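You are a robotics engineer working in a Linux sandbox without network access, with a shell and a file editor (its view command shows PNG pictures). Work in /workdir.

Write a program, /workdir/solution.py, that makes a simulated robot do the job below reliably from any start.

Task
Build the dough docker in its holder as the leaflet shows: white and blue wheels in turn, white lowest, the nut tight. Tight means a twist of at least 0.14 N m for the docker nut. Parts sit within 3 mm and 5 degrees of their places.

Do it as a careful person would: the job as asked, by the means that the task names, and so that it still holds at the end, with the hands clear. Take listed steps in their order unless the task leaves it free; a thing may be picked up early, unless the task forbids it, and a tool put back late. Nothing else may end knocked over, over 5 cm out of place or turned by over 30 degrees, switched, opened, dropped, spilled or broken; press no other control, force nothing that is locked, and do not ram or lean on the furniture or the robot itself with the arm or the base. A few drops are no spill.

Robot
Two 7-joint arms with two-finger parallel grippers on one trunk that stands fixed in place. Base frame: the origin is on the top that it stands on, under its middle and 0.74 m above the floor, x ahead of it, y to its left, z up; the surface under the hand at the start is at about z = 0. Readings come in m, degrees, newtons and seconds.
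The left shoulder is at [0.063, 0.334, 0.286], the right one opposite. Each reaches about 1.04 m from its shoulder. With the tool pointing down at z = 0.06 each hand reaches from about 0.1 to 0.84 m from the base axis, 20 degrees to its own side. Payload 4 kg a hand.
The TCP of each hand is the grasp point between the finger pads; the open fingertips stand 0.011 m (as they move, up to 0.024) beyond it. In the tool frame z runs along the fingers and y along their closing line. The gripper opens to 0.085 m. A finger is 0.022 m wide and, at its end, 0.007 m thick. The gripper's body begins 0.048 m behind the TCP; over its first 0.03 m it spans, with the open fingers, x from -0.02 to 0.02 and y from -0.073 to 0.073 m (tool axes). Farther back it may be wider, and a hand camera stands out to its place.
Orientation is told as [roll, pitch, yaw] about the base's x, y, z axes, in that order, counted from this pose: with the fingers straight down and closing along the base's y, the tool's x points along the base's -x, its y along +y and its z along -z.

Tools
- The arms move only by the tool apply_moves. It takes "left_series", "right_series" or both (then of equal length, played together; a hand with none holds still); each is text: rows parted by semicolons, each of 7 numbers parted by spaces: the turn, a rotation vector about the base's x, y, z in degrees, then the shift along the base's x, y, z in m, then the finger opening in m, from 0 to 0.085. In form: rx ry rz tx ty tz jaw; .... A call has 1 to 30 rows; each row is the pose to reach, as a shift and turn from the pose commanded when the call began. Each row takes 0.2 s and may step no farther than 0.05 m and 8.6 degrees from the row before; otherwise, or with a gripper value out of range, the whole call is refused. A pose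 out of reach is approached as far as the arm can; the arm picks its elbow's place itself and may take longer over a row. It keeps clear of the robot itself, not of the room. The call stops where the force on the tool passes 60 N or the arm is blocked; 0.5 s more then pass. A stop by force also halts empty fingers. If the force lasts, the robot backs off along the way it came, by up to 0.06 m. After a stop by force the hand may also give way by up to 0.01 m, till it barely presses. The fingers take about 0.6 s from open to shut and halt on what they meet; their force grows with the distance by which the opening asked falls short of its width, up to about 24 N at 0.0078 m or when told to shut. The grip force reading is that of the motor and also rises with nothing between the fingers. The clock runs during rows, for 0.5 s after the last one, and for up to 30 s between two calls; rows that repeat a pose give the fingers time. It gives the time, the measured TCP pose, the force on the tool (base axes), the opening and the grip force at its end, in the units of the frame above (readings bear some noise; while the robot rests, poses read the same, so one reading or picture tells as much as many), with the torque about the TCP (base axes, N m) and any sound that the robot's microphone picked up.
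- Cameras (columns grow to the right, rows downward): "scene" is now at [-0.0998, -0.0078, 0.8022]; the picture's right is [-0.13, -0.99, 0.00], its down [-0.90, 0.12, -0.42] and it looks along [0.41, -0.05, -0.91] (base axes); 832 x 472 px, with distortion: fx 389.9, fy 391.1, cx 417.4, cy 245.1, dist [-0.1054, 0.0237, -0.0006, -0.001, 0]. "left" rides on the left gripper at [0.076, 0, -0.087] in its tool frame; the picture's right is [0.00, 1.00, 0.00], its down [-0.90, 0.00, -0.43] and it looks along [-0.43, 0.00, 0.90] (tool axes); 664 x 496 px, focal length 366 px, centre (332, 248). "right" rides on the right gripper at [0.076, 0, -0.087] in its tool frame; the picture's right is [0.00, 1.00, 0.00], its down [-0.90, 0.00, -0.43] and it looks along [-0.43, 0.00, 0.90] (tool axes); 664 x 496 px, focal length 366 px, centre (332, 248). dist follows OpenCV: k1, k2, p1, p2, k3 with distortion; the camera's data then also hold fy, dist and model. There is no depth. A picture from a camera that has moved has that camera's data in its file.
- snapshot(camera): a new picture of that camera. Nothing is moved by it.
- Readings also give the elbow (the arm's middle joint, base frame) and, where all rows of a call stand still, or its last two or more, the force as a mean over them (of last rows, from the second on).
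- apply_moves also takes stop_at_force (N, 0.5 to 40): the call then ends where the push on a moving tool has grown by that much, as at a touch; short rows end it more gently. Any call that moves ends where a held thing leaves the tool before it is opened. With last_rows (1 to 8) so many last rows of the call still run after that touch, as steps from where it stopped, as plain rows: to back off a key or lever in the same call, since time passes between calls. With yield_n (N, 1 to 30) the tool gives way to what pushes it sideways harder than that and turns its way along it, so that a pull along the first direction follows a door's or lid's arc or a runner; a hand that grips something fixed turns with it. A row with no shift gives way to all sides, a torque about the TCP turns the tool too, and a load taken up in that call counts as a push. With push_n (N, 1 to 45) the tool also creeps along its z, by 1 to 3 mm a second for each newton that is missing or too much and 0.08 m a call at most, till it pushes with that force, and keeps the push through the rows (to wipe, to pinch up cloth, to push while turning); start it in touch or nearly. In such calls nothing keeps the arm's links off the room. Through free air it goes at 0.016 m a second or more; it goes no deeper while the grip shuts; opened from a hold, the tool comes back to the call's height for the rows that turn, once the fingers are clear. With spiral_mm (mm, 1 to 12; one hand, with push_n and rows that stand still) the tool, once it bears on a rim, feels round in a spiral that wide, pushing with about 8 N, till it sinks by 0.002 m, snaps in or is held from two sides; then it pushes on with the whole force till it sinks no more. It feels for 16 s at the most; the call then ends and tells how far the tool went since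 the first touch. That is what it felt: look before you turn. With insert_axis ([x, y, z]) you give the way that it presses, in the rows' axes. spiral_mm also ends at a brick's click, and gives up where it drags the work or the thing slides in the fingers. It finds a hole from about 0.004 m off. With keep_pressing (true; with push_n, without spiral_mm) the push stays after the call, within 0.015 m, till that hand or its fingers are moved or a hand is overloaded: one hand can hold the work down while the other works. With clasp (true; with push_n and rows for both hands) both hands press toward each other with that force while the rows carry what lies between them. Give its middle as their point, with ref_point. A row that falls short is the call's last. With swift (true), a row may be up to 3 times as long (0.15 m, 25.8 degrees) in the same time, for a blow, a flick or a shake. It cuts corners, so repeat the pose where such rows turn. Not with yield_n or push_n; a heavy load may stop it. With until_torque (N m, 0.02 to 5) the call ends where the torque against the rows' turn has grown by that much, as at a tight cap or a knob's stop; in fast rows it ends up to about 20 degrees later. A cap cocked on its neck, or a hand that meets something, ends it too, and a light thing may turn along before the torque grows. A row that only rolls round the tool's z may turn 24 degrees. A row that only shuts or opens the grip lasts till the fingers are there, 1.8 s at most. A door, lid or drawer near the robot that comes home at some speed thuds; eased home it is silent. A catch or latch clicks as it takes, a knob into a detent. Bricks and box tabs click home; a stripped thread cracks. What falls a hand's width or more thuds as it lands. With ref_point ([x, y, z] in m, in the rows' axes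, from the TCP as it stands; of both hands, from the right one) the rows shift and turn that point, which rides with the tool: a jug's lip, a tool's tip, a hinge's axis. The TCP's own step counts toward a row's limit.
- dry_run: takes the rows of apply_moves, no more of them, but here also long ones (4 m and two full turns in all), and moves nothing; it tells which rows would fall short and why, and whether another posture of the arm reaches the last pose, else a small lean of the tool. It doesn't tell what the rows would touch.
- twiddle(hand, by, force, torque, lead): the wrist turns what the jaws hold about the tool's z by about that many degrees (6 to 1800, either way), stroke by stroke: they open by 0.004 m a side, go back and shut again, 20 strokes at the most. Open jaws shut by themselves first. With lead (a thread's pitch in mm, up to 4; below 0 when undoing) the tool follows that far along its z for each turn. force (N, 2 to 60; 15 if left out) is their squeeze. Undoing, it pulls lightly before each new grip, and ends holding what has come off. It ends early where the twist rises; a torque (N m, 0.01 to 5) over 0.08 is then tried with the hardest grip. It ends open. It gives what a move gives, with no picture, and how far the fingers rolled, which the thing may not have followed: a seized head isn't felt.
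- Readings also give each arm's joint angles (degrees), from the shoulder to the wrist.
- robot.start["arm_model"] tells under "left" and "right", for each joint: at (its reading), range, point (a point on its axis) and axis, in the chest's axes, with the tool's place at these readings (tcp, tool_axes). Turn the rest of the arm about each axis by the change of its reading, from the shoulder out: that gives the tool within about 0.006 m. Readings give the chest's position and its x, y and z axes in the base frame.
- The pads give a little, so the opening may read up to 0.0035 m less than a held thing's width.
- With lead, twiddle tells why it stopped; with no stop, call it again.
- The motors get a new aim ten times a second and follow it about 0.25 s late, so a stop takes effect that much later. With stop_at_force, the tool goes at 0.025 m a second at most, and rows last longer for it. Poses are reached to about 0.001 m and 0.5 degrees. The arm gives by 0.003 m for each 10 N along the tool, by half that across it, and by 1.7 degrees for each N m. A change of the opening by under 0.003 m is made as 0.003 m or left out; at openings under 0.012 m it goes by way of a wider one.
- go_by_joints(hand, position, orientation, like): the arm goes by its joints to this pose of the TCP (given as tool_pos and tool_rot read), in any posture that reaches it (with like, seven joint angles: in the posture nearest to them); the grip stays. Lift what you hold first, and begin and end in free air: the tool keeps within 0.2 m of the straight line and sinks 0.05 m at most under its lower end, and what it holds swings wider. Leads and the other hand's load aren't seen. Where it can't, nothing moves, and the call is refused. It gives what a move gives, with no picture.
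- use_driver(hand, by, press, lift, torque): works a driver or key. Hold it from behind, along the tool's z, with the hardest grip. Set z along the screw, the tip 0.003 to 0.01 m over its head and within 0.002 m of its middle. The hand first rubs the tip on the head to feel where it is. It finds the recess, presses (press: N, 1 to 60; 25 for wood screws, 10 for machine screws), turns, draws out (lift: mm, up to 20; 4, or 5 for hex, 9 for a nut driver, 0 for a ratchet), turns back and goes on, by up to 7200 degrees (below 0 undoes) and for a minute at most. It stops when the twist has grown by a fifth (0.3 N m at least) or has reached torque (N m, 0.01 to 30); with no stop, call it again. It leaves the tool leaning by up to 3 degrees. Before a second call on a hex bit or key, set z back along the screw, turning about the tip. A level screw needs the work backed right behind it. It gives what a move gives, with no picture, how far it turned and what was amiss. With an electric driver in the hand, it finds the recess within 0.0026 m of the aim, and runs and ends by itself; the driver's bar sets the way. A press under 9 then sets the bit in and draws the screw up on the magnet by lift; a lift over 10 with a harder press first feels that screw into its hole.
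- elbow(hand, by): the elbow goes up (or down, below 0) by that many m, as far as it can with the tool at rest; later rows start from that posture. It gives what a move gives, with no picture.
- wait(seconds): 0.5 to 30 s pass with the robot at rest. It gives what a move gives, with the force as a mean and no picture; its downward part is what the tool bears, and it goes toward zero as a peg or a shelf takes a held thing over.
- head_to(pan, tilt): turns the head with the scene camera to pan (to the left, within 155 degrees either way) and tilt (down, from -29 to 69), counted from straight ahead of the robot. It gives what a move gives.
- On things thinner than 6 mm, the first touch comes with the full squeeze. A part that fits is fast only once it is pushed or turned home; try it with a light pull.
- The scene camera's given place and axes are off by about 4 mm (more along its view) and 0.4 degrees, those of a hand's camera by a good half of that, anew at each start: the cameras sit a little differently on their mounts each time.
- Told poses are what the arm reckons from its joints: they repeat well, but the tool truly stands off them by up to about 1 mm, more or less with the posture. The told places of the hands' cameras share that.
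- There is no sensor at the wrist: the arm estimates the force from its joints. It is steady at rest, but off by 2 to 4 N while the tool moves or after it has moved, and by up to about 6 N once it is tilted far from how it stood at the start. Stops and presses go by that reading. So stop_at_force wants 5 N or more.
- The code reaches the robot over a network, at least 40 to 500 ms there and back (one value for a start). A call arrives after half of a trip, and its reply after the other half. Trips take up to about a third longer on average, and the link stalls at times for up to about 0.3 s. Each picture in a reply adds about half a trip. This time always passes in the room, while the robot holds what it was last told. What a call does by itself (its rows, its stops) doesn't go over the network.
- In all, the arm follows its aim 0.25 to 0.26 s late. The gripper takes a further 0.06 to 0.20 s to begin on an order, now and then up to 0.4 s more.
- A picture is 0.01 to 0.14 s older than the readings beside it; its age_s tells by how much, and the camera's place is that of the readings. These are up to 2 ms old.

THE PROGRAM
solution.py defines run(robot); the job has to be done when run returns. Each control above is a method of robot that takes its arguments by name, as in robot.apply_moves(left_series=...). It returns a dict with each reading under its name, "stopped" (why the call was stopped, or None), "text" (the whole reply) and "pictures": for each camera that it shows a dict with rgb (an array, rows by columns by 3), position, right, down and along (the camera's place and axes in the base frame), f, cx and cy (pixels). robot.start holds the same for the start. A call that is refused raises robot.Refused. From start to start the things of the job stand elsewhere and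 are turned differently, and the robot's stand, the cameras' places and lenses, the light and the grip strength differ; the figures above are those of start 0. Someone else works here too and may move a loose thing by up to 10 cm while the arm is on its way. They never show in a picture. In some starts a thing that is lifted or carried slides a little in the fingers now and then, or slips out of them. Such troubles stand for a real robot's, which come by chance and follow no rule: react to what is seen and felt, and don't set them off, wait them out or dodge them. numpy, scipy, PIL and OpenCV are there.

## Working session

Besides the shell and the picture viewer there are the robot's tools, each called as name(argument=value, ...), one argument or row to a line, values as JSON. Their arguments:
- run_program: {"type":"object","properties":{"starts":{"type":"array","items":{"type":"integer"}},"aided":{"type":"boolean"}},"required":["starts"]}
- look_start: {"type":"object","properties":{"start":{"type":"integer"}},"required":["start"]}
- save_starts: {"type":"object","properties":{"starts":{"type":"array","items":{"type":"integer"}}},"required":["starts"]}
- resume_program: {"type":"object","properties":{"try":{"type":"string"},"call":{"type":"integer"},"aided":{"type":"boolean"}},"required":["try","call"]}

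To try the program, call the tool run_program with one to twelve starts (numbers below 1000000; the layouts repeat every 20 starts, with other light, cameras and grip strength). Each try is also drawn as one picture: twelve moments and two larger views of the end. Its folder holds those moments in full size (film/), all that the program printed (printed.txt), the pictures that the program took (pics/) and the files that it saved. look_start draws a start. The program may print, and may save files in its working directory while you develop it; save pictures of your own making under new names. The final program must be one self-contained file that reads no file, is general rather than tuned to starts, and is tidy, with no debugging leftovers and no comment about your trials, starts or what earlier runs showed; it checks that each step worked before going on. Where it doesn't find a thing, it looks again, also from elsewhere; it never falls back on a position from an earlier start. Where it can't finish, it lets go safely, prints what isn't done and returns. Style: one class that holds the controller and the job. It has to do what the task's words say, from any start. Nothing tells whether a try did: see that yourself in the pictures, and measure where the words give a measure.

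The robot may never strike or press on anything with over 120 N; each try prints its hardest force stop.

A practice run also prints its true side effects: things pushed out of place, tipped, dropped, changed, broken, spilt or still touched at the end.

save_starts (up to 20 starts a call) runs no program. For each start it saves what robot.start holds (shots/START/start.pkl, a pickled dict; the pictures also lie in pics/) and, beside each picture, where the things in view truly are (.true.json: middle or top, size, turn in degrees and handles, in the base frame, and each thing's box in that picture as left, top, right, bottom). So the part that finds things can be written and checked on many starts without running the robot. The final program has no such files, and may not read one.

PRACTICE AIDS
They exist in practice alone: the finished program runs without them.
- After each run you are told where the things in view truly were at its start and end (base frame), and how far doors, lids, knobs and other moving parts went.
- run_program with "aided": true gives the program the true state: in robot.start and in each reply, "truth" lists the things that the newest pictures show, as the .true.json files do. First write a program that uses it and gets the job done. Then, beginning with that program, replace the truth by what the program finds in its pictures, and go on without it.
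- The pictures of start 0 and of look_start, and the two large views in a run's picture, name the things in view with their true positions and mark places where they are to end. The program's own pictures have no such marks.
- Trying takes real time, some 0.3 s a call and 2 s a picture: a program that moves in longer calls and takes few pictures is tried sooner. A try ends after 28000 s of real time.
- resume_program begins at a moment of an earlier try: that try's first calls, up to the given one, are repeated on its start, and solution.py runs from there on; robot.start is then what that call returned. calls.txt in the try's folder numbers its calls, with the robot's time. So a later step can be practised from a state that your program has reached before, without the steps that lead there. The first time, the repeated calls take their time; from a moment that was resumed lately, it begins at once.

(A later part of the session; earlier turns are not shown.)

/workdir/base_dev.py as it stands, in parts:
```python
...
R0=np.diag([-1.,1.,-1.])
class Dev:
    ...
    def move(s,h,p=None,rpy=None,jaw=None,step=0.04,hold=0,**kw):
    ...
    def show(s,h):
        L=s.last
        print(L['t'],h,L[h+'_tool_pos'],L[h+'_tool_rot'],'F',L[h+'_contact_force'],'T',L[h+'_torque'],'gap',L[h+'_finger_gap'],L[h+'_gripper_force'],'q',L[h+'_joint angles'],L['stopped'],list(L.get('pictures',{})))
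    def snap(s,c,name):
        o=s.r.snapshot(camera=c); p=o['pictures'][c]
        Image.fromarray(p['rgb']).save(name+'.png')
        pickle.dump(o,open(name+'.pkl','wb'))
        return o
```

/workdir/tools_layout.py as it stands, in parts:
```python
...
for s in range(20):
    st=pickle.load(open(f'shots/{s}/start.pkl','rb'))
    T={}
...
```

View /workdir/pics/x1.png

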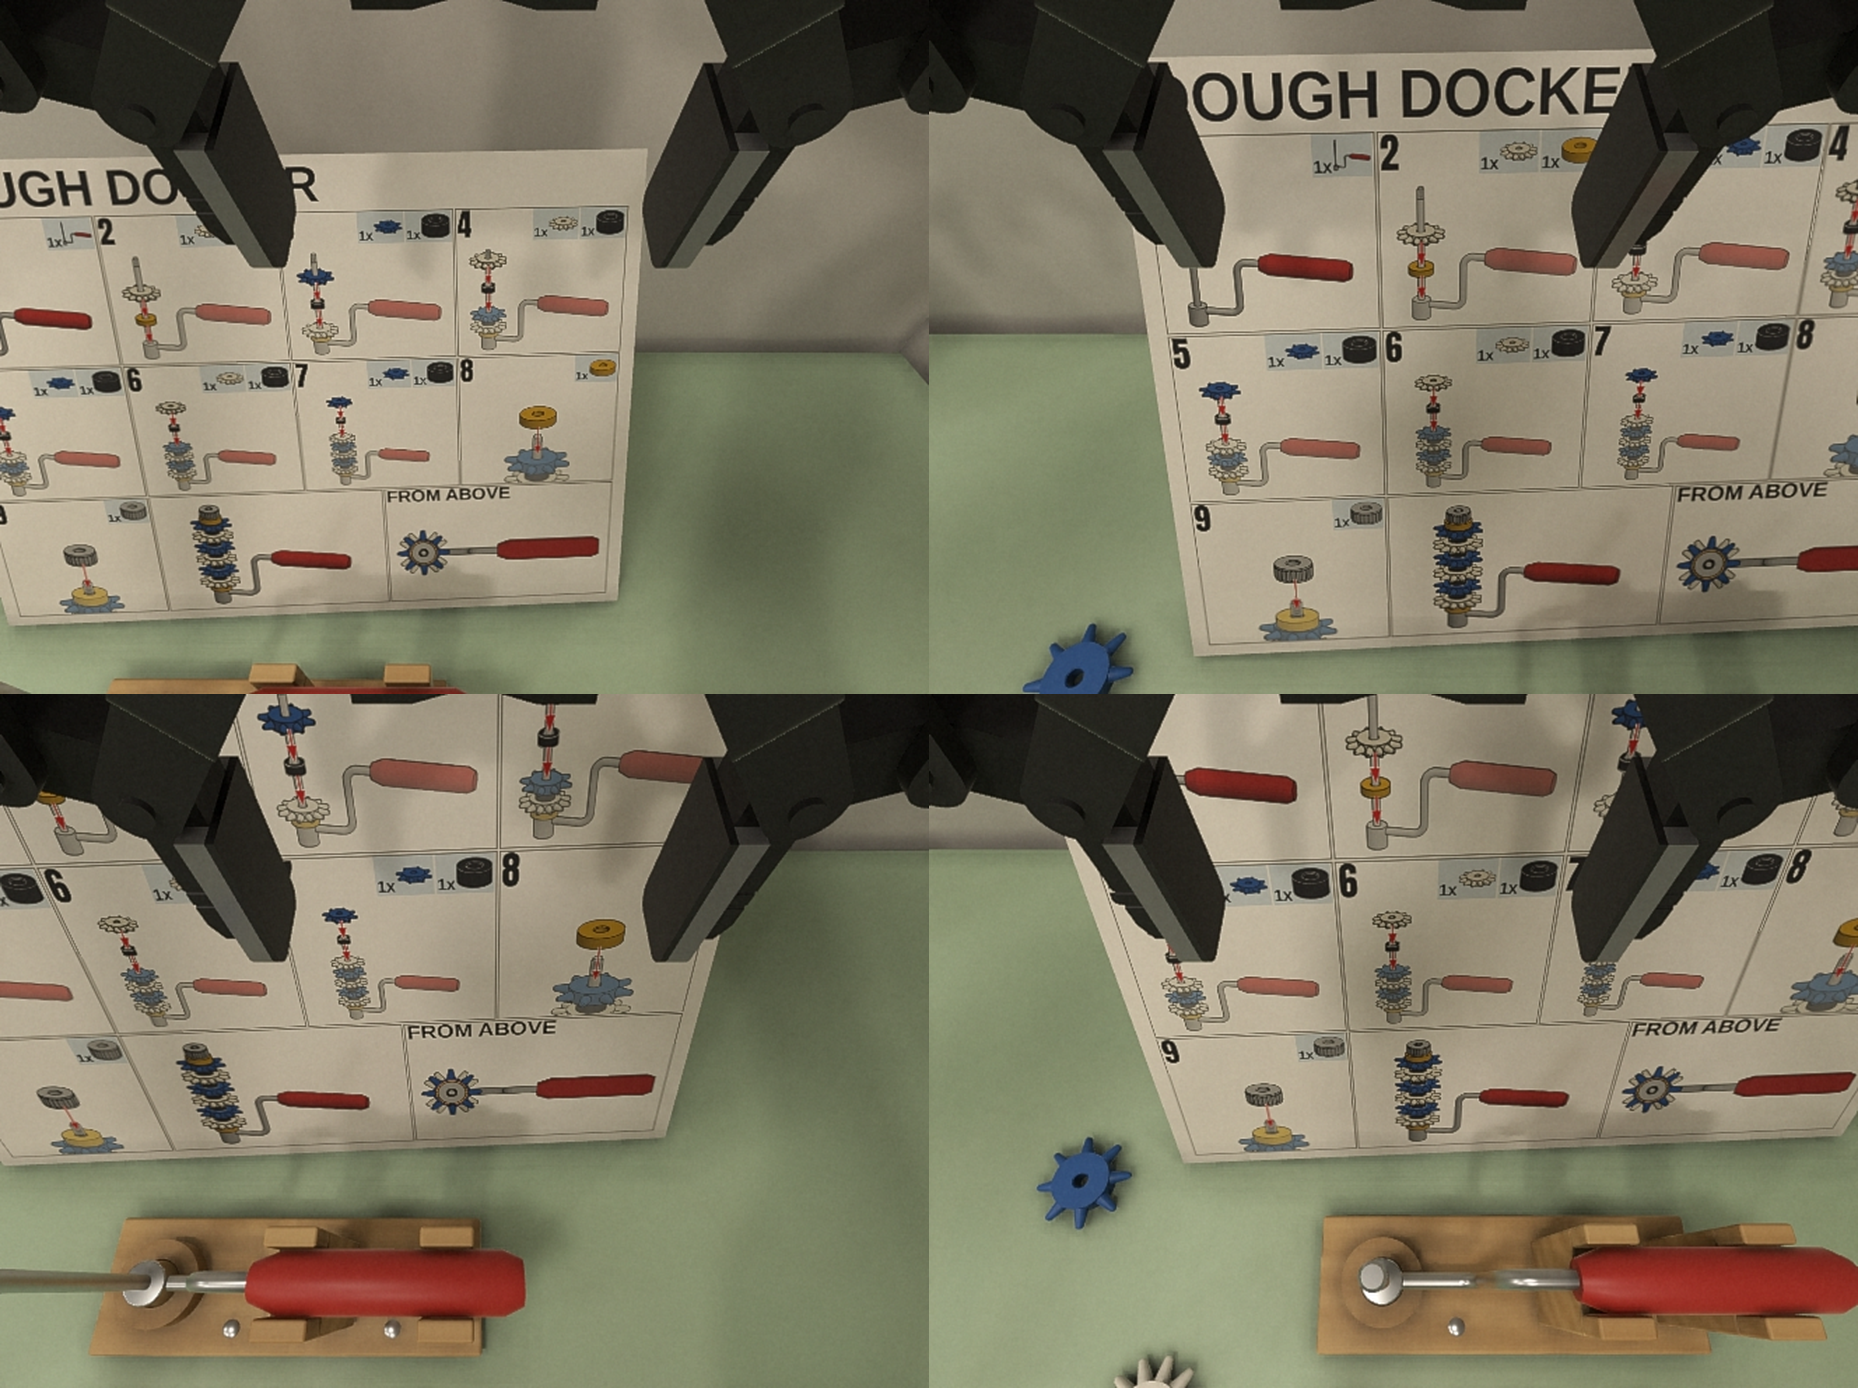

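View /workdir/pics/x2.png

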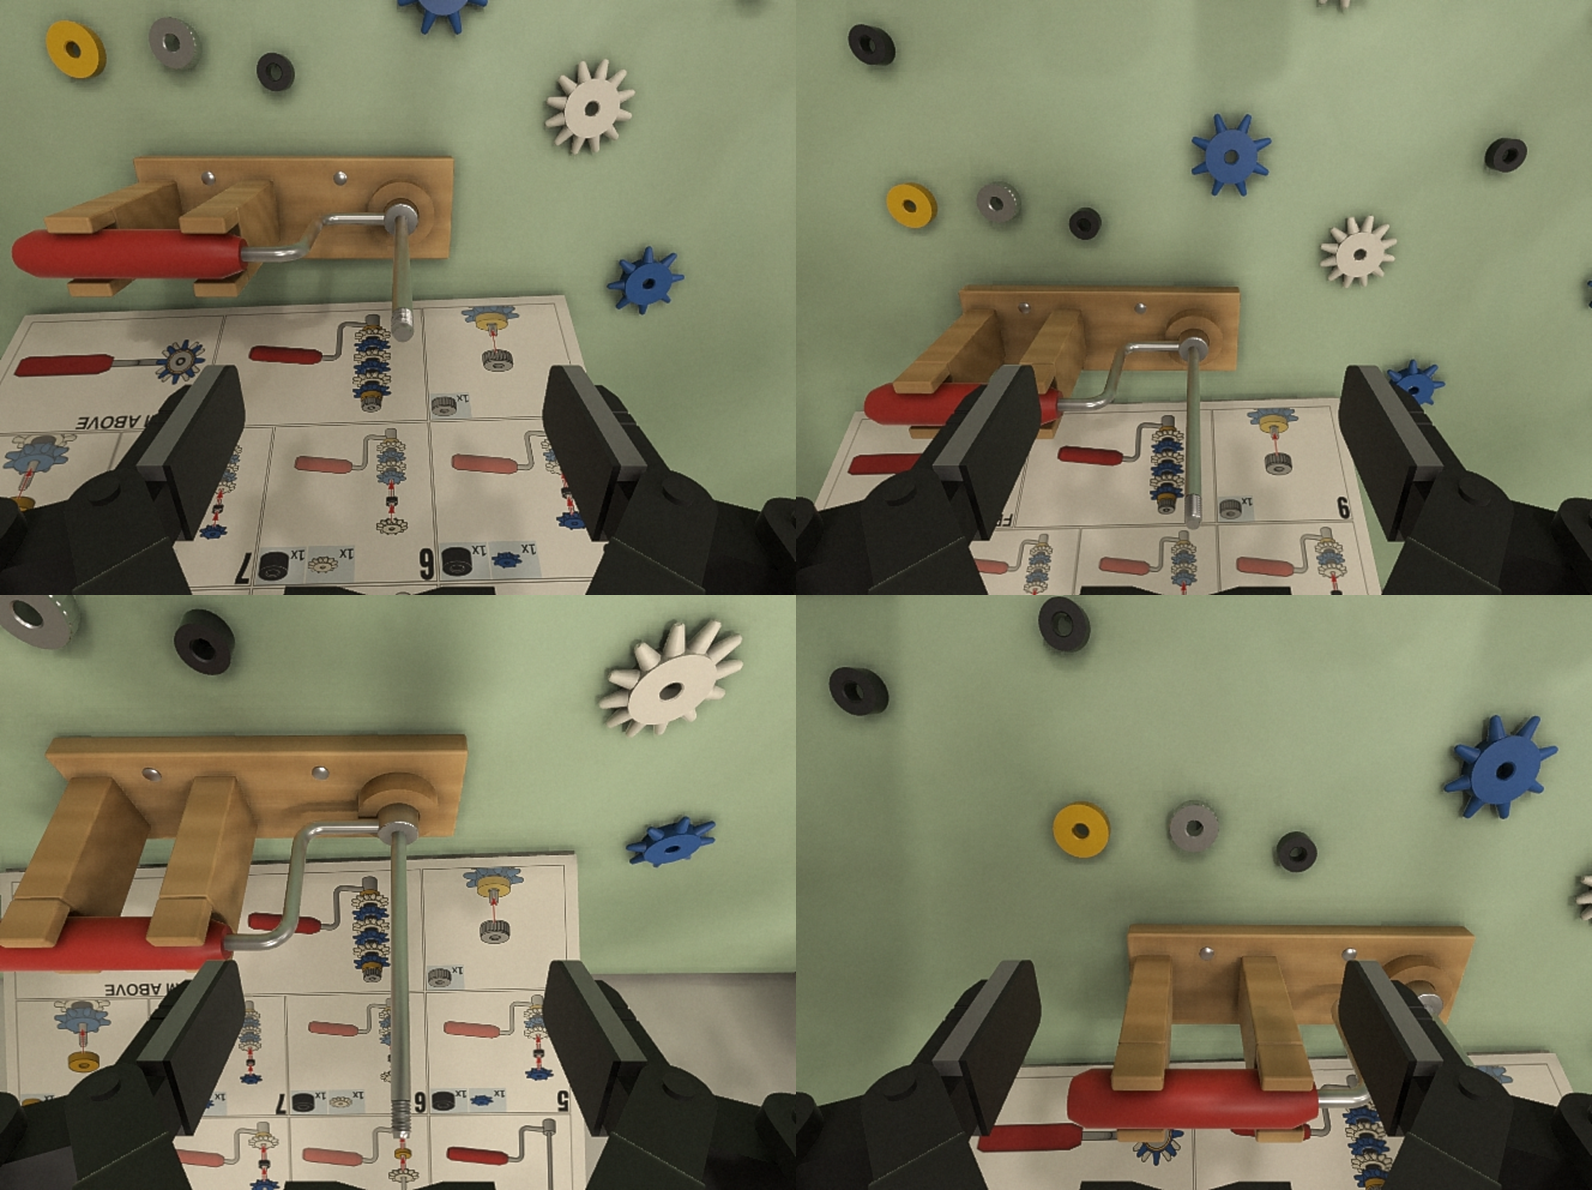

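View /workdir/pics/x3.png

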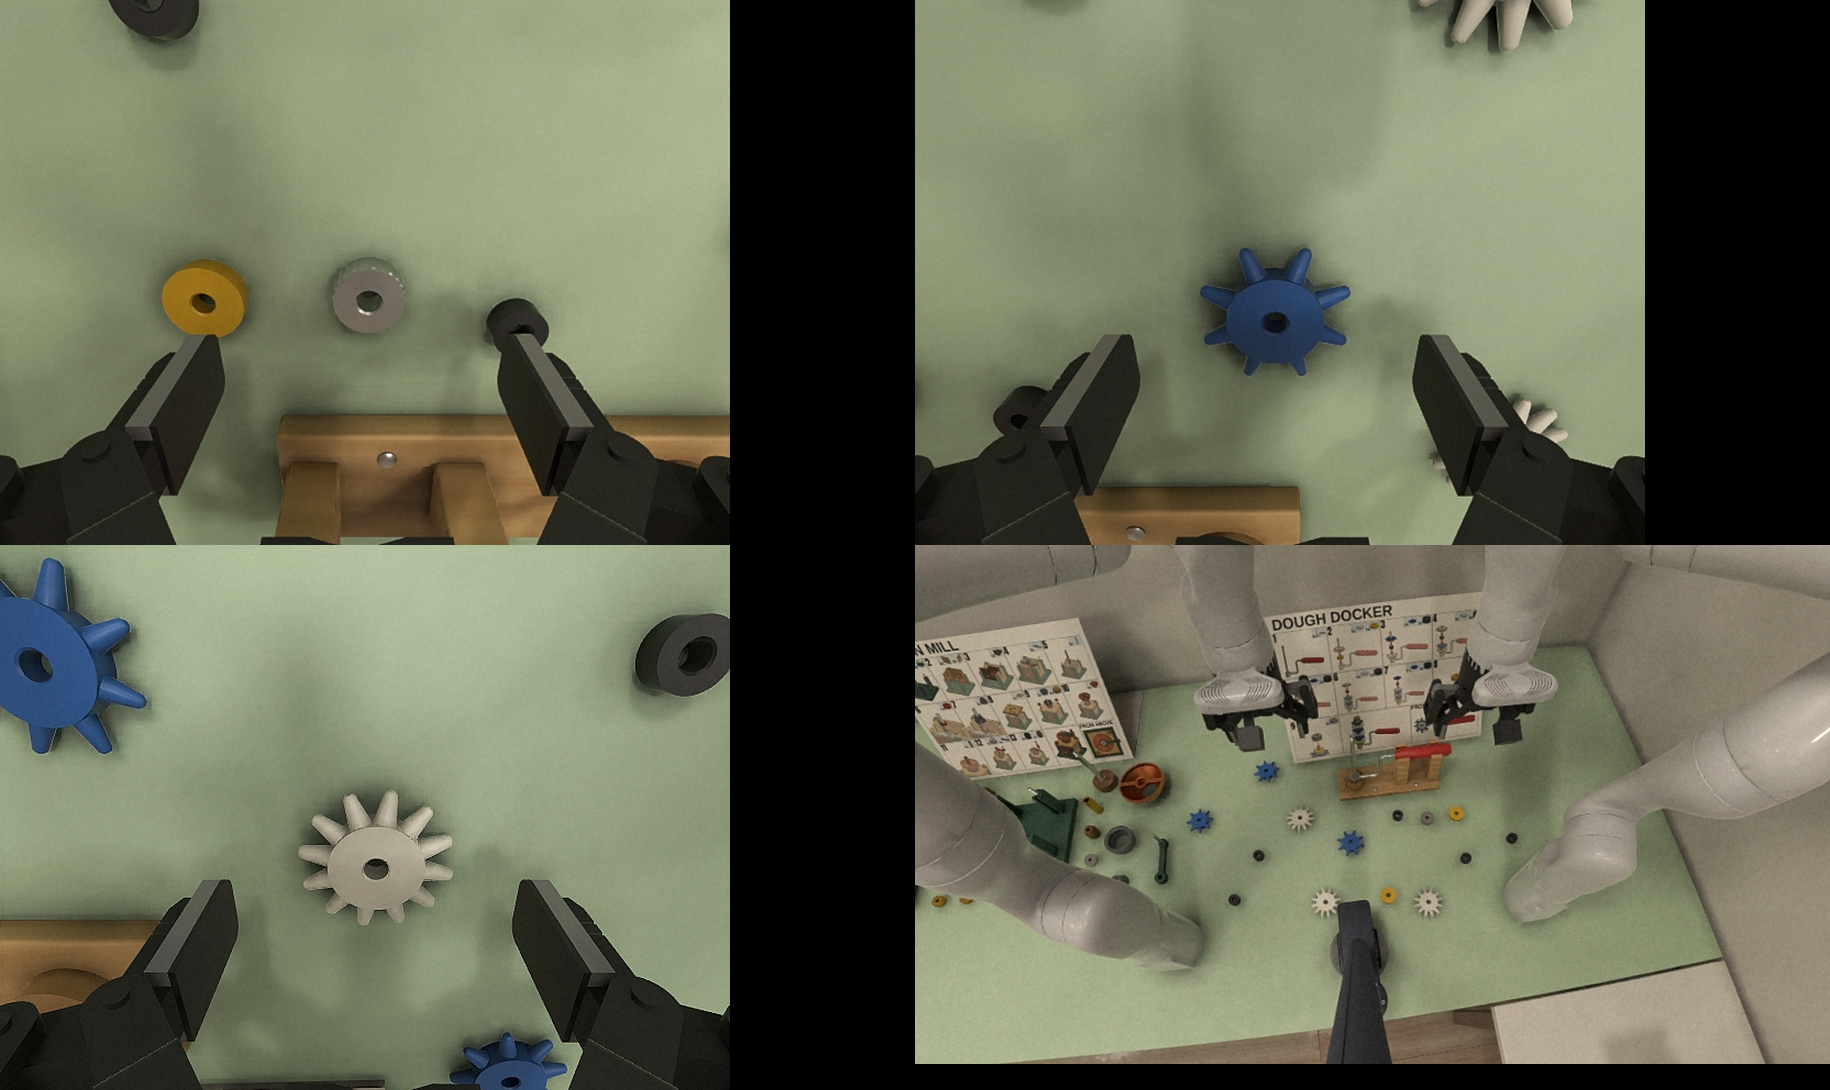

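```bash
cd /workdir; cat > geo.py <<'E'
import numpy as np,cv2,pickle,json
def project(c,P):
    d=np.asarray(P,float)-np.asarray(c['position'])
    z=d@np.asarray(c['along']); x=d@np.asarray(c['right'])/z; y=d@np.asarray(c['down'])/z
    if c.get('dist') is not None:
        k1,k2,p1,p2,k3=c['dist']; r2=x*x+y*y; g=1+r2*(k1+r2*(k2+r2*k3))
        x,y=x*g+2*p1*x*y+p2*(r2+2*x*x),y*g+p1*(r2+2*y*y)+2*p2*x*y
    return np.stack([c['f']*x+c['cx'],c.get('fy',c['f'])*y+c['cy']],-1)
def ray(c,uv):
    K=np.array([[c['f'],0,c['cx']],[0,c.get('fy',c['f']),c['cy']],[0,0,1]])
    n=cv2.undistortPoints(np.array(uv,float).reshape(-1,1,2),K,np.array(c.get('dist',np.zeros(5)),float)).reshape(-1,2)
    return n[:,:1]*np.asarray(c['right'])+n[:,1:]*np.asarray(c['down'])+np.asarray(c['along'])
def hit(c,uv,val,ax=2):
    d=ray(c,uv); p=np.asarray(c['position']); return p+d*((val-p[ax])/d[:,ax])[:,None]
def ortho(c,x0,x1,y0,y1,res,z=0):
    xs=np.arange(x1,x0,-res); ys=np.arange(y1,y0,-res)
    X,Y=np.meshgrid(xs,ys,indexing='ij')
    uv=project(c,np.stack([X,Y,np.full_like(X,z)],-1)).astype(np.float32)
    return cv2.remap(c['rgb'],uv[...,0],uv[...,1],cv2.INTER_LINEAR)
E
python3 - <<'E'
from geo import *
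from PIL import Image
ims=[]
for s in (0,11,15,5):
    st=pickle.load(open(f'shots/{s}/start.pkl','rb')); c=st['pictures']['scene']
    o=ortho(c,-0.2,0.9,-0.95,0.85,0.002)
    for x in np.arange(-0.2,0.9,0.1):
        r=int((0.9-x)/0.002); cv2.line(o,(0,r),(12,r),(255,0,0),1); cv2.putText(o,f'{x:.1f}',(14,r+4),0,0.4,(255,0,0))
    for y in np.arange(-0.9,0.85,0.1):
        r=int((0.85-y)/0.002); cv2.line(o,(r,0),(r,12),(255,0,0),1); cv2.putText(o,f'{y:.1f}',(r-10,24),0,0.4,(255,0,0))
    ims.append(o)
Image.fromarray(np.vstack([np.hstack(ims[:2]),np.hstack(ims[2:])])).save('pics/x1.png')
for s in range(20):
    st=pickle.load(open(f'shots/{s}/start.pkl','rb'))
    p=st['pictures']
    print(s,st['left_joint angles'],st['left_elbow'],st['right_joint angles'],st['right_elbow'],p['left']['f'],p['right']['f'],p['scene']['f'],p['left'].get('dist'),p['left']['rgb'].shape,p['scene']['rgb'].shape)
E
```

```text
0 [34.4, 46.3, -12.4, 39.2, 9.0, 95.2, 137.7] [0.313, 0.1629, 0.5768] [94.7, -21.7, 63.7, 99.2, 19.4, 90.9, 147.6] [0.0821, -0.4788, 0.679] 365.8 365.8 389.9 None (496, 664, 3) (472, 832, 3)
1 [-26.6, 26.4, -59.6, 79.7, 22.6, 86.3, 148.3] [0.2189, 0.419, 0.6649] [7.0, 5.7, -29.4, 81.7, 2.9, 93.4, 144.0] [0.1001, -0.3309, 0.705] 365.8 365.8 382.9 None (496, 664, 3) (472, 832, 3)
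2 [34.5, 10.1, -4.4, 79.6, 0.9, 90.2, 141.2] [0.123, 0.293, 0.7001] [123.5, -32.0, 73.5, 97.1, 30.8, 92.4, 128.5] [0.189, -0.506, 0.6458] 365.8 365.8 440.3 None (496, 664, 3) (472, 832, 3)
3 [31.4, 34.3, -50.5, 46.3, 27.2, 108.1, 112.5] [0.2629, 0.215, 0.6359] [-5.5, 2.3, 23.6, 87.3, -0.8, 90.8, -150.8] [0.079, -0.3379, 0.706] 365.8 365.8 332.5 None (496, 664, 3) (472, 832, 3)
4 [18.7, 34.5, -20.5, 53.4, 11.5, 93.8, 144.9] [0.286, 0.2601, 0.634] [-44.0, 32.2, -81.2, 87.6, 31.9, 87.3, 142.7] [0.21, -0.4901, 0.645] 365.8 365.8 383.3 None (496, 664, 3) (472, 832, 3)
5 [26.5, -2.4, -0.7, 88.4, 0.0, 94.0, 152.8] [0.046, 0.3429, 0.7061] [1.4, 18.4, -34.7, 83.0, 10.5, 81.8, 143.9] [0.1892, -0.333, 0.6859] 365.8 365.8 443.2 None (496, 664, 3) (472, 832, 3)
6 [11.1, 4.6, -23.8, 86.1, 1.9, 89.5, 145.2] [0.0922, 0.3299, 0.7051] [-14.6, 18.3, -52.8, 81.8, 14.5, 87.0, 142.5] [0.1819, -0.37, 0.6871] 365.8 365.8 393.7 None (496, 664, 3) (472, 832, 3)
7 [24.5, 11.2, -17.0, 84.6, 3.3, 84.6, 138.6] [0.1351, 0.302, 0.6991] [111.1, -30.7, 66.1, 99.2, 27.9, 93.8, 133.7] [0.1439, -0.5219, 0.6512] 365.8 365.8 341.5 None (496, 664, 3) (472, 832, 3)
8 [15.5, 8.8, -24.1, 84.8, 3.6, 87.3, 140.4] [0.1211, 0.3191, 0.7018] [-39.3, 21.6, -78.9, 91.1, 21.2, 84.8, 139.2] [0.1691, -0.4331, 0.6789] 365.8 365.8 348.4 None (496, 664, 3) (472, 832, 3)
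9 [-13.7, 11.8, -42.3, 81.4, 7.9, 89.8, 152.0] [0.138, 0.3561, 0.6989] [35.7, 9.7, -2.5, 78.8, 0.4, 91.4, 141.8] [0.121, -0.2928, 0.701] 365.8 365.8 369.9 None (496, 664, 3) (472, 832, 3)
10 [27.9, 24.3, -11.2, 54.9, 4.7, 101.2, 142.7] [0.2141, 0.2539, 0.6699] [99.5, -25.5, 61.5, 94.2, 22.4, 97.9, 142.7] [0.0981, -0.502, 0.6679] 365.8 365.8 352.5 None (496, 664, 3) (472, 832, 3)
11 [35.6, 41.5, 3.0, 37.9, -2.1, 100.6, 146.3] [0.29, 0.172, 0.6011] [-13.9, 15.3, 26.9, 87.5, -7.0, 78.9, -138.7] [0.1689, -0.3629, 0.6909] 365.8 365.8 429.8 None (496, 664, 3) (472, 832, 3)
12 [16.0, 35.1, -25.9, 56.1, 14.6, 91.6, 142.7] [0.2919, 0.27, 0.6322] [76.3, -11.6, 41.7, 95.6, 7.8, 93.2, 145.1] [0.048, -0.41, 0.6989] 365.8 365.8 371.6 None (496, 664, 3) (472, 832, 3)
13 [35.5, 29.0, 64.4, 80.6, -26.0, 86.3, -152.4] [0.235, 0.2161, 0.6511] [7.0, 7.2, -31.3, 86.4, 3.8, 87.4, 141.8] [0.1101, -0.33, 0.704] 365.8 365.8 380.4 None (496, 664, 3) (472, 832, 3)
14 [-51.6, 26.2, -93.8, 96.0, 26.3, 86.3, 135.5] [0.1619, 0.4791, 0.6661] [24.0, 11.8, -17.8, 87.8, 3.6, 81.0, 138.0] [0.1389, -0.301, 0.6979] 365.8 365.8 363.7 None (496, 664, 3) (472, 832, 3)
15 [108.3, -28.9, 76.5, 85.0, 28.6, 100.8, 152.2] [0.132, 0.515, 0.657] [47.5, 19.7, 2.4, 74.3, -0.8, 86.0, 134.8] [0.1601, -0.2291, 0.6821] 365.8 365.8 426.4 None (496, 664, 3) (472, 832, 3)
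16 [25.1, 12.3, -17.6, 85.1, 3.7, 83.2, 137.4] [0.142, 0.298, 0.6971] [97.0, -18.7, 66.7, 92.9, 17.3, 94.6, 150.1] [0.085, -0.4581, 0.6861] 365.8 365.8 345.5 None (496, 664, 3) (472, 832, 3)
17 [29.8, 11.9, -12.1, 76.1, 2.5, 92.3, 138.4] [0.137, 0.292, 0.6979] [-41.4, 31.1, -78.3, 85.9, 30.5, 87.4, 143.5] [0.2121, -0.4779, 0.649] 365.8 365.8 421.6 None (496, 664, 3) (472, 832, 3)
18 [13.4, 34.4, -28.3, 58.7, 15.6, 90.2, 142.7] [0.2899, 0.2819, 0.635] [-43.8, 32.6, -82.2, 86.8, 32.2, 88.4, 142.1] [0.212, -0.4911, 0.644] 365.8 365.8 336.3 None (496, 664, 3) (472, 832, 3)
19 [23.6, 22.4, -14.6, 69.4, 5.5, 88.9, 142.7] [0.208, 0.272, 0.6751] [69.1, -7.0, 37.7, 91.6, 4.3, 94.0, 148.6] [0.0489, -0.377, 0.704] 365.8 365.8 390.0 None (496, 664, 3) (472, 832, 3)
```

View /workdir/pics/x1.png

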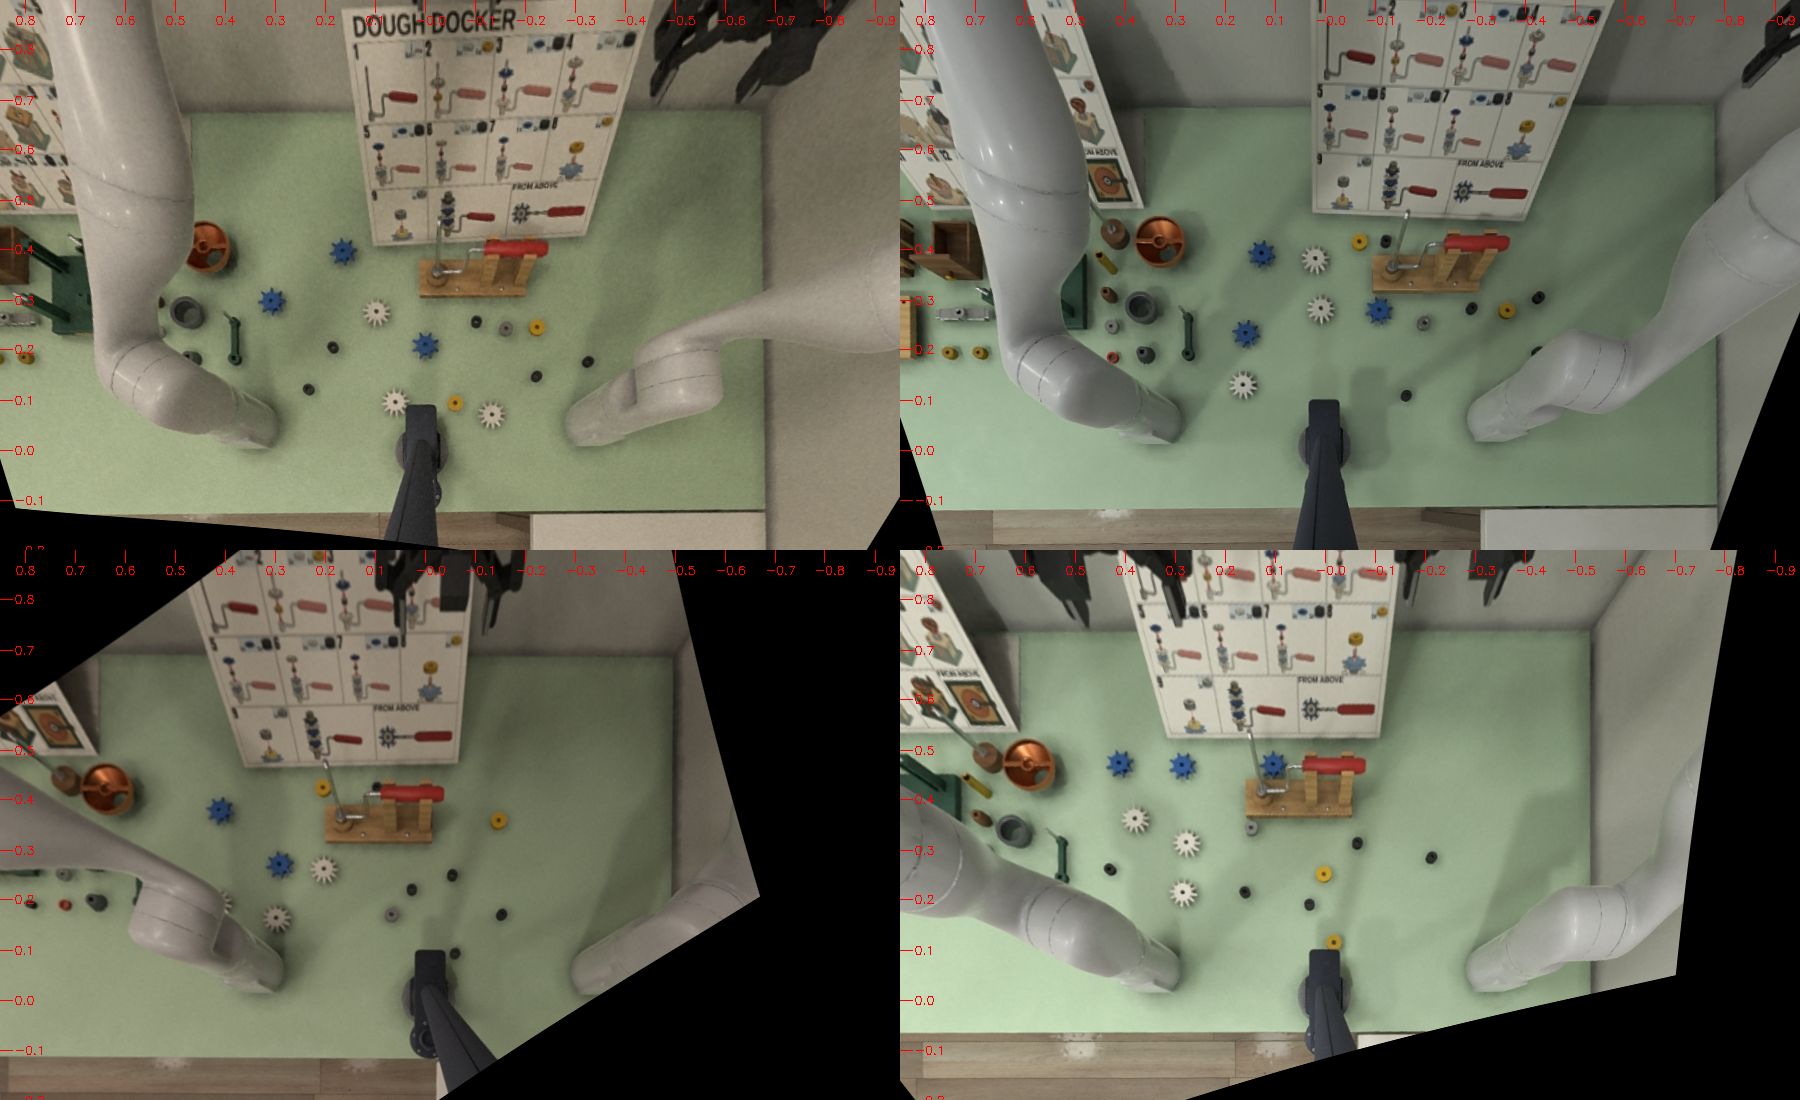

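```bash
cd /workdir; python3 - <<'E'
from geo import *
import numpy as np
np.set_printoptions(precision=4,suppress=True)
r='runs/002_start0/'
C={i:pickle.load(open(r+f'a{i}.pkl','rb'))['pictures'].popitem()[1] for i in range(1,13)}
def tri(obs):
    A=np.zeros((3,3));b=np.zeros(3)
    for i,uv in obs:
        d=ray(C[i],[uv])[0];d/=np.linalg.norm(d);M=np.eye(3)-np.outer(d,d);A+=M;b+=M@C[i]['position']
    p=np.linalg.solve(A,b);return p,[project(C[i],p)-uv for i,uv in obs]
print('tip',tri([(5,(402/1.2,330/1.2)),(6,((1193-796)/1.2,521/1.2)),(7,(402/1.2,(1139-595)/1.2))]))
print('boss',tri([(5,(401/1.2,218/1.2)),(6,((1193-796)/1.2,349/1.2)),(7,(399/1.2,(830-595)/1.2))]))
print('nut',tri([(5,(172/1.2,42/1.2)),(6,((996-796)/1.2,203/1.2)),(8,((1194-796)/1.2,(828-595)/1.2)),(9,(369/1.1,300/1.1))]))
print('leaflet bottom left',tri([(5,(566/1.2,296/1.2)),(6,((1335-796)/1.2,398/1.2)),(7,(576/1.2,(853-595)/1.2))]))
st=pickle.load(open('shots/0/start.pkl','rb'));C[0]=st['pictures']['scene']
print('leaflet top left',tri([(0,(317,65)),(2,(664-(1117-929)/1.4,496-57/1.4))]))
print('leaflet top right',tri([(0,(520,43)),(1,(664-647/1.4,496-149/1.4))]))
print('leaflet bottom right',tri([(0,(515,173)),(1,(664-618/1.4,496-600/1.4)),(3,(664-666/1.4,496-(1137-694)/1.4))]))
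from PIL import Image
ims=[]
for i,(x,y,z) in [(9,(0.249,-0.229,0.008)),(9,(0.245,-0.168,0.012)),(8,(0.261,-0.11,0.01)),(10,(0.214,-0.008,0.01)),(11,(0.281,0.087,0.01))]:
    ims.append(ortho(C[i],x-0.035,x+0.035,y-0.035,y+0.035,0.0002,z)[:350,:350])
a=cv2.resize(C[7]['rgb'][380:470,290:380],(350,350),interpolation=cv2.INTER_CUBIC);ims.append(a)
a=cv2.resize(C[6]['rgb'][370:460,290:380],(350,350),interpolation=cv2.INTER_CUBIC);ims.append(a)
a=cv2.resize(C[5]['rgb'][210:300,290:380],(350,350),interpolation=cv2.INTER_CUBIC);ims.append(a)
Image.fromarray(np.vstack([np.hstack(ims[:4]),np.hstack(ims[4:])])).save('pics/x1.png')
E
```

```text
tip (array([ 0.3426, -0.0343,  0.1773]), [array([-0.177 , -0.7231]), array([0.0292, 0.9089]), array([ 0.1279, -0.4998])])
boss (array([ 0.3433, -0.0344,  0.0359]), [array([-0.4335,  0.2588]), array([ 0.3657, -0.3792]), array([0.0816, 0.2302])])
nut (array([ 0.2452, -0.1693,  0.0086]), [array([-0.5897,  0.4545]), array([0.3041, 0.0183]), array([ 0.4003, -0.5698]), array([-0.0051,  0.1173])])
leaflet bottom left (array([0.412 , 0.089 , 0.0041]), [array([-2.7265, -0.3621]), array([2.2745, 0.3847]), array([0.1487, 0.1228])])
leaflet top left (array([0.5755, 0.1062, 0.2566]), [array([ 2.0517, -2.3014]), array([ 7.8864, -6.1308])])
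leaflet top right (array([ 0.5721, -0.3138,  0.2663]), [array([ 2.1205, -0.2197]), array([ 5.9752, -0.6968])])
leaflet bottom right (array([ 0.4341, -0.3293, -0.0068]), [array([ 1.7393, -0.3818]), array([ 1.7567, -0.9109]), array([2.8981, 0.8412])])
```

View /workdir/pics/x1.png

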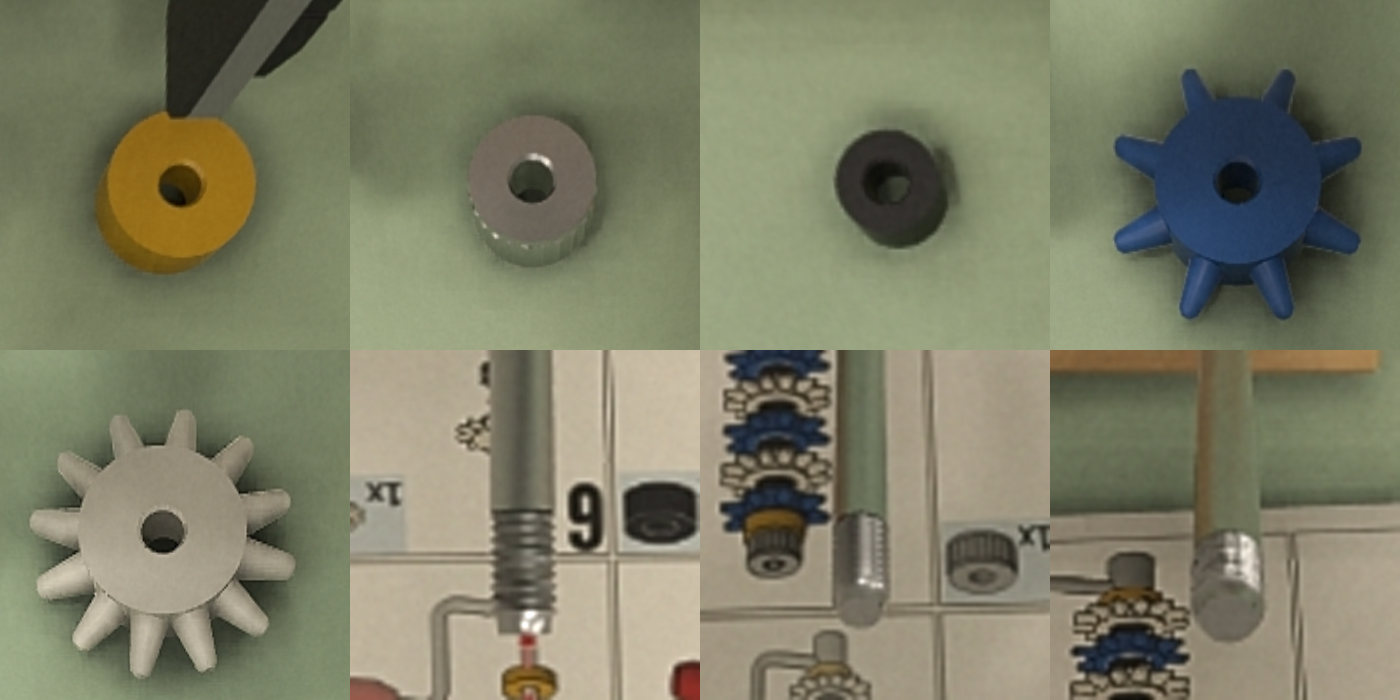

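```bash
cd /workdir; cat > kin_dev.py <<'E'
def rot(rpy): return Rot.from_euler('xyz',rpy,degrees=True).as_matrix()
class Kin:
    def __init__(s,st,h):
        m=st['arm_model'][h]; s.h=h
        s.at=np.radians(m['at']); s.rng=np.array(m['range'])
        A=np.array(st['chest axes']).T
        s.pt=np.array(m['point'])@A.T+st['chest position']; s.ax=np.array(m['axis'])@A.T; s.ax/=np.linalg.norm(s.ax,axis=1)[:,None]
        s.tcp=A@m['tcp']+st['chest position']; s.R=A@np.array(m['tool_axes']).T
    def fk(s,q):
        Rs=Rot.from_rotvec(s.ax*(np.radians(q)-s.at)[:,None]).as_matrix()
        R=np.eye(3);t=np.zeros(3);P=[];A=[]
        for i in range(7):
            P.append(R@s.pt[i]+t);A.append(R@s.ax[i])
            t=t+R@(s.pt[i]-Rs[i]@s.pt[i]);R=R@Rs[i]
        return R@s.tcp+t,R@s.R,np.array(P),np.array(A)
    def ik(s,p,rpy,q3=0):
        R=rot(rpy)@R0; sg=1 if s.h=='right' else -1
        w=np.array(p)-0.3095*R[:,2]; d=w-np.array([s.pt[0][0],s.pt[0][1],s.pt[1][2]])
        az=np.degrees(np.arctan2(d[1],d[0])); r=np.hypot(d[0],d[1]); L=np.hypot(r,d[2])
        a,b=0.4208,0.3143
        q4=np.degrees(np.arccos(np.clip((L*L-a*a-b*b)/(2*a*b),-1,0.99)))
        q2=90-np.degrees(np.arctan2(d[2],r))-np.degrees(np.arccos(np.clip((a*a+L*L-b*b)/(2*a*L),-1,1)))
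        q=np.array([sg*az,q2,q3,q4,0,180-q2-q4,(sg*(rpy[2]-az))%360-180])
        for it in range(40):
            t,Rt,P,A=s.fk(q)
            e=np.r_[p-t,0.3*Rot.from_matrix(R@Rt.T).as_rotvec()]
            if np.linalg.norm(e)<1e-4: break
            J=np.vstack([np.cross(A,t-P).T,0.3*A.T]); J[:,2]*=0.1
            dq=J.T@np.linalg.solve(J@J.T+1e-5*np.eye(6),e); dq[2]*=0.1
            q+=np.degrees(dq*min(1,0.3/np.abs(dq).max()))
        return q,np.linalg.norm(e)
def goto(d,h,p,rpy):
    q,e=Kin(d.r.start,h).ik(np.array(p),rpy)
    print('goto',p,rpy,q.round(1),round(e,5))
    d.last=d.r.go_by_joints(hand=h,position=[float(v) for v in p],orientation=[float(v) for v in rpy],like=[float(v) for v in q]); d.show(h)
def fine(d,h,p,rpy,n=2):
    for i in range(n): d.move(h,p,rpy)
def extra(o):
    print('   >>',[l for l in o['text'].split('\n') if not l.startswith(('left_','right_','chest','head','t:'))])
def truth(o,near):
    for t in o.get('truth',[]):
        if np.hypot(t['centre'][0]-near[0],t['centre'][1]-near[1])<0.03 or t['name']=='docker frame': print('      T',t['name'],t['centre'],t['yaw'],t['tilt'],t['foot_top_z'])
E
cat base_dev.py kin_dev.py > solution.py; cat >> solution.py <<'E'
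def run(robot):
    d=Dev(robot)
    goto(d,'left',[0.33,0.22,0.35],[0,0,-90]); extra(d.last)
    goto(d,'right',[0.16,-0.10,0.3],[0,0,120]); extra(d.last)
    d.snap('right','b0')
    goto(d,'right',[0.1,-0.066,0.12],[0,0,120])
    d.move('right',[0.1,-0.066,0.06],[0,0,120],jaw=0.045)
    d.snap('right','b1')
    fine(d,'right',[0.1,-0.066,0.0255],[0,0,120])
    d.snap('right','b2')
    d.move('right',jaw=0.0); extra(d.last)
    o=d.snap('right','b3'); truth(o,(0.1,-0.066))
    d.move('right',[0.1,-0.066,0.12],[0,0,120])
    o=d.snap('right','b4'); truth(o,(0.1,-0.066))
    goto(d,'right',[0.3,-0.034,0.26],[0,0,90])
    ax=(0.345,-0.033)
    fine(d,'right',[*ax,0.215],[0,0,90],3)
    o=d.snap('right','b5'); truth(o,ax)
    goto(d,'left',[0.33,0.14,0.22],[0,-55,-90])
    o=d.snap('left','b6'); truth(o,ax)
    d.move('right',[*ax,0.185],[0,0,90],step=0.003,stop_at_force=6); extra(d.last)
    o=d.snap('left','b7'); truth(o,ax)
E
```

```text
(no output)
```

run_program(
  starts=[0],
  aided=true,
)

```text
start 0: the program ran to its end; ended at 56 s after 22 calls; force stops 0; side effects: docker frame is still touched; picture: runs/003_start0/film.png
truly, at the start (base frame, m): end disc middle [0.1, -0.066, 0.004], turned 96.0 degrees; white pin wheel middle [0.077, -0.138, 0.005], turned 7.0 degrees; wheel spacer middle [0.129, 0.223, 0.005], turned 146.0 degrees; blue pin wheel middle [0.214, -0.008, 0.005], turned 22.0 degrees; wheel spacer middle [0.212, 0.174, 0.005], turned -40.0 degrees; white pin wheel middle [0.102, 0.051, 0.005], turned -53.0 degrees; wheel spacer middle [0.152, -0.227, 0.005], turned 66.0 degrees; blue pin wheel middle [0.303, 0.294, 0.005], turned 2.0 degrees; wheel spacer middle [0.18, -0.33, 0.005], turned -123.0 degrees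; white pin wheel middle [0.281, 0.087, 0.005], turned 20.0 degrees; wheel spacer middle [0.261, -0.11, 0.005], turned 88.0 degrees; blue pin wheel middle [0.401, 0.153, 0.005], turned 98.0 degrees; end disc middle [0.249, -0.229, 0.004], turned -179.0 degrees; docker nut middle [0.245, -0.168, 0.006], turned -177.0 degrees; leaflet middle [0.517, -0.113, 0.133], turned -88.0 degrees; docker frame middle [0.345, -0.122, 0.097], turned -90.0 degrees
truly, at the end (base frame, m): end disc middle [0.143, -0.022, 0.004], turned 98.0 degrees; white pin wheel middle [0.077, -0.138, 0.005], turned 7.0 degrees; wheel spacer middle [0.129, 0.223, 0.005], turned 146.0 degrees; blue pin wheel middle [0.214, -0.008, 0.005], turned 22.0 degrees; wheel spacer middle [0.212, 0.174, 0.005], turned -40.0 degrees; white pin wheel middle [0.102, 0.051, 0.005], turned -53.0 degrees; wheel spacer middle [0.152, -0.227, 0.005], turned 66.0 degrees; blue pin wheel middle [0.303, 0.294, 0.005], turned 2.0 degrees; wheel spacer middle [0.18, -0.33, 0.005], turned -123.0 degrees; white pin wheel middle [0.281, 0.087, 0.005], turned 20.0 degrees; wheel spacer middle [0.261, -0.11, 0.005], turned 88.0 degrees; blue pin wheel middle [0.401, 0.153, 0.005], turned 98.0 degrees; end disc middle [0.249, -0.229, 0.004], turned -179.0 degrees; docker nut middle [0.245, -0.168, 0.006], turned -177.0 degrees; docker frame middle [0.345, -0.122, 0.096], turned -90.0 degrees; leaflet middle [0.517, -0.113, 0.133], turned -88.0 degrees
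, -0.3, 139.7, 1.3, 8.9, -142.6] None []
35.6 right [0.1006, -0.0658, 0.025] [-0.1, 0.0, 119.6] F [1.7, -0.6, 0.7] T [-0.13, 0.3, 0.16] gap 0.0452 0.1 q [80.8, 31.4, -0.2, 139.8, 1.2, 8.7, -142.6] None []
37.6 right [0.1005, -0.0657, 0.025] [-0.1, 0.0, 119.6] F [1.7, -0.6, 0.7] T [-0.14, 0.3, 0.17] gap 0.0 18.9 q [80.9, 31.4, -0.2, 139.8, 1.2, 8.7, -142.6] None []
   >> ["right joints allow a turn about the tool's z of: [110.0, -360.0]"]
      T docker frame [0.345, -0.122, 0.097] -90.0 0 [0.014, 0.179]
39.6 right [0.0995, -0.0662, 0.121] [0.4, -0.1, 120.2] F [1.1, -1.0, -1.2] T [0.1, 0.24, 0.21] gap 0.0 19.3 q [79.7, 13.5, -1.2, 133.8, -0.2, 32.9, -140.5] None []
      T docker frame [0.345, -0.122, 0.097] -90.0 0 [0.014, 0.179]
goto [0.3, -0.034, 0.26] [0, 0, 90] [  50.8   12.8    0.   101.     0.    66.2 -140.8] 0.0
43.0 right [0.3006, -0.0337, 0.2604] [-0.1, 0.0, 90.0] F [0.1, 1.0, -1.2] T [-0.24, 0.06, 0.07] gap 0.0 19.3 q [51.2, 12.8, 0.5, 100.8, 0.0, 66.3, -140.7] None []
44.2 right [0.3445, -0.0334, 0.2144] [0.1, 0.2, 90.1] F [0.1, -0.4, 0.3] T [0.08, -0.06, 0.17] gap 0.0 20.0 q [47.5, 19.5, 1.9, 100.8, -0.6, 59.9, -135.3] None []
45.2 right [0.3444, -0.0325, 0.2157] [-0.1, 0.1, 90.1] F [0.7, 0.2, -0.2] T [-0.1, 0.04, 0.13] gap 0.0 19.5 q [47.6, 19.3, 1.9, 100.8, -0.5, 59.9, -135.5] None []
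46.2 right [0.3454, -0.0335, 0.2143] [-0.2, -0.4, 89.6] F [0.8, 0.9, 0.0] T [-0.21, 0.04, 0.17] gap 0.0 18.7 q [47.3, 19.2, 2.0, 101.3, -0.9, 59.1, -135.3] None []
      T docker frame [0.345, -0.122, 0.097] -90.0 0 [0.014, 0.179]
goto [0.33, 0.14, 0.22] [0, -55, -90] [-13.9  19.9  -0.6 134.8 -62.3  63.9 -27.6] 0.0
52.3 left [0.3295, 0.1403, 0.2201] [-0.3, -54.9, -89.8] F [0.4, -1.2, 1.4] T [0.24, -0.12, -0.03] gap 0.0851 0.1 q [-13.4, 19.8, 0.1, 134.8, -62.1, 64.1, -27.8] None []
      T docker frame [0.345, -0.122, 0.097] -90.0 0 [0.014, 0.179]
55.0 right [0.3459, -0.0335, 0.2022] [0.2, -0.3, 90.1] F [0.6, 0.4, 2.5] T [-0.12, 0.13, 0.07] gap 0.0 18.8 q [46.9, 20.3, 1.9, 102.2, -1.2, 57.5, -134.5] stopped in row 6 (right hand): the force on the tool changed by as much as was asked; the commanded pose now lies on the row's line, as far along as the tool got []
   >> ["right joints allow a turn about the tool's z of: [110.0, -360.0]", "stopped in row 6 (right hand): the force on the tool changed by as much as was asked; the commanded pose now lies on the row's line, as far along as the tool got"]
      T docker frame [0.345, -0.122, 0.096] -90.0 0 [0.014, 0.179]
```

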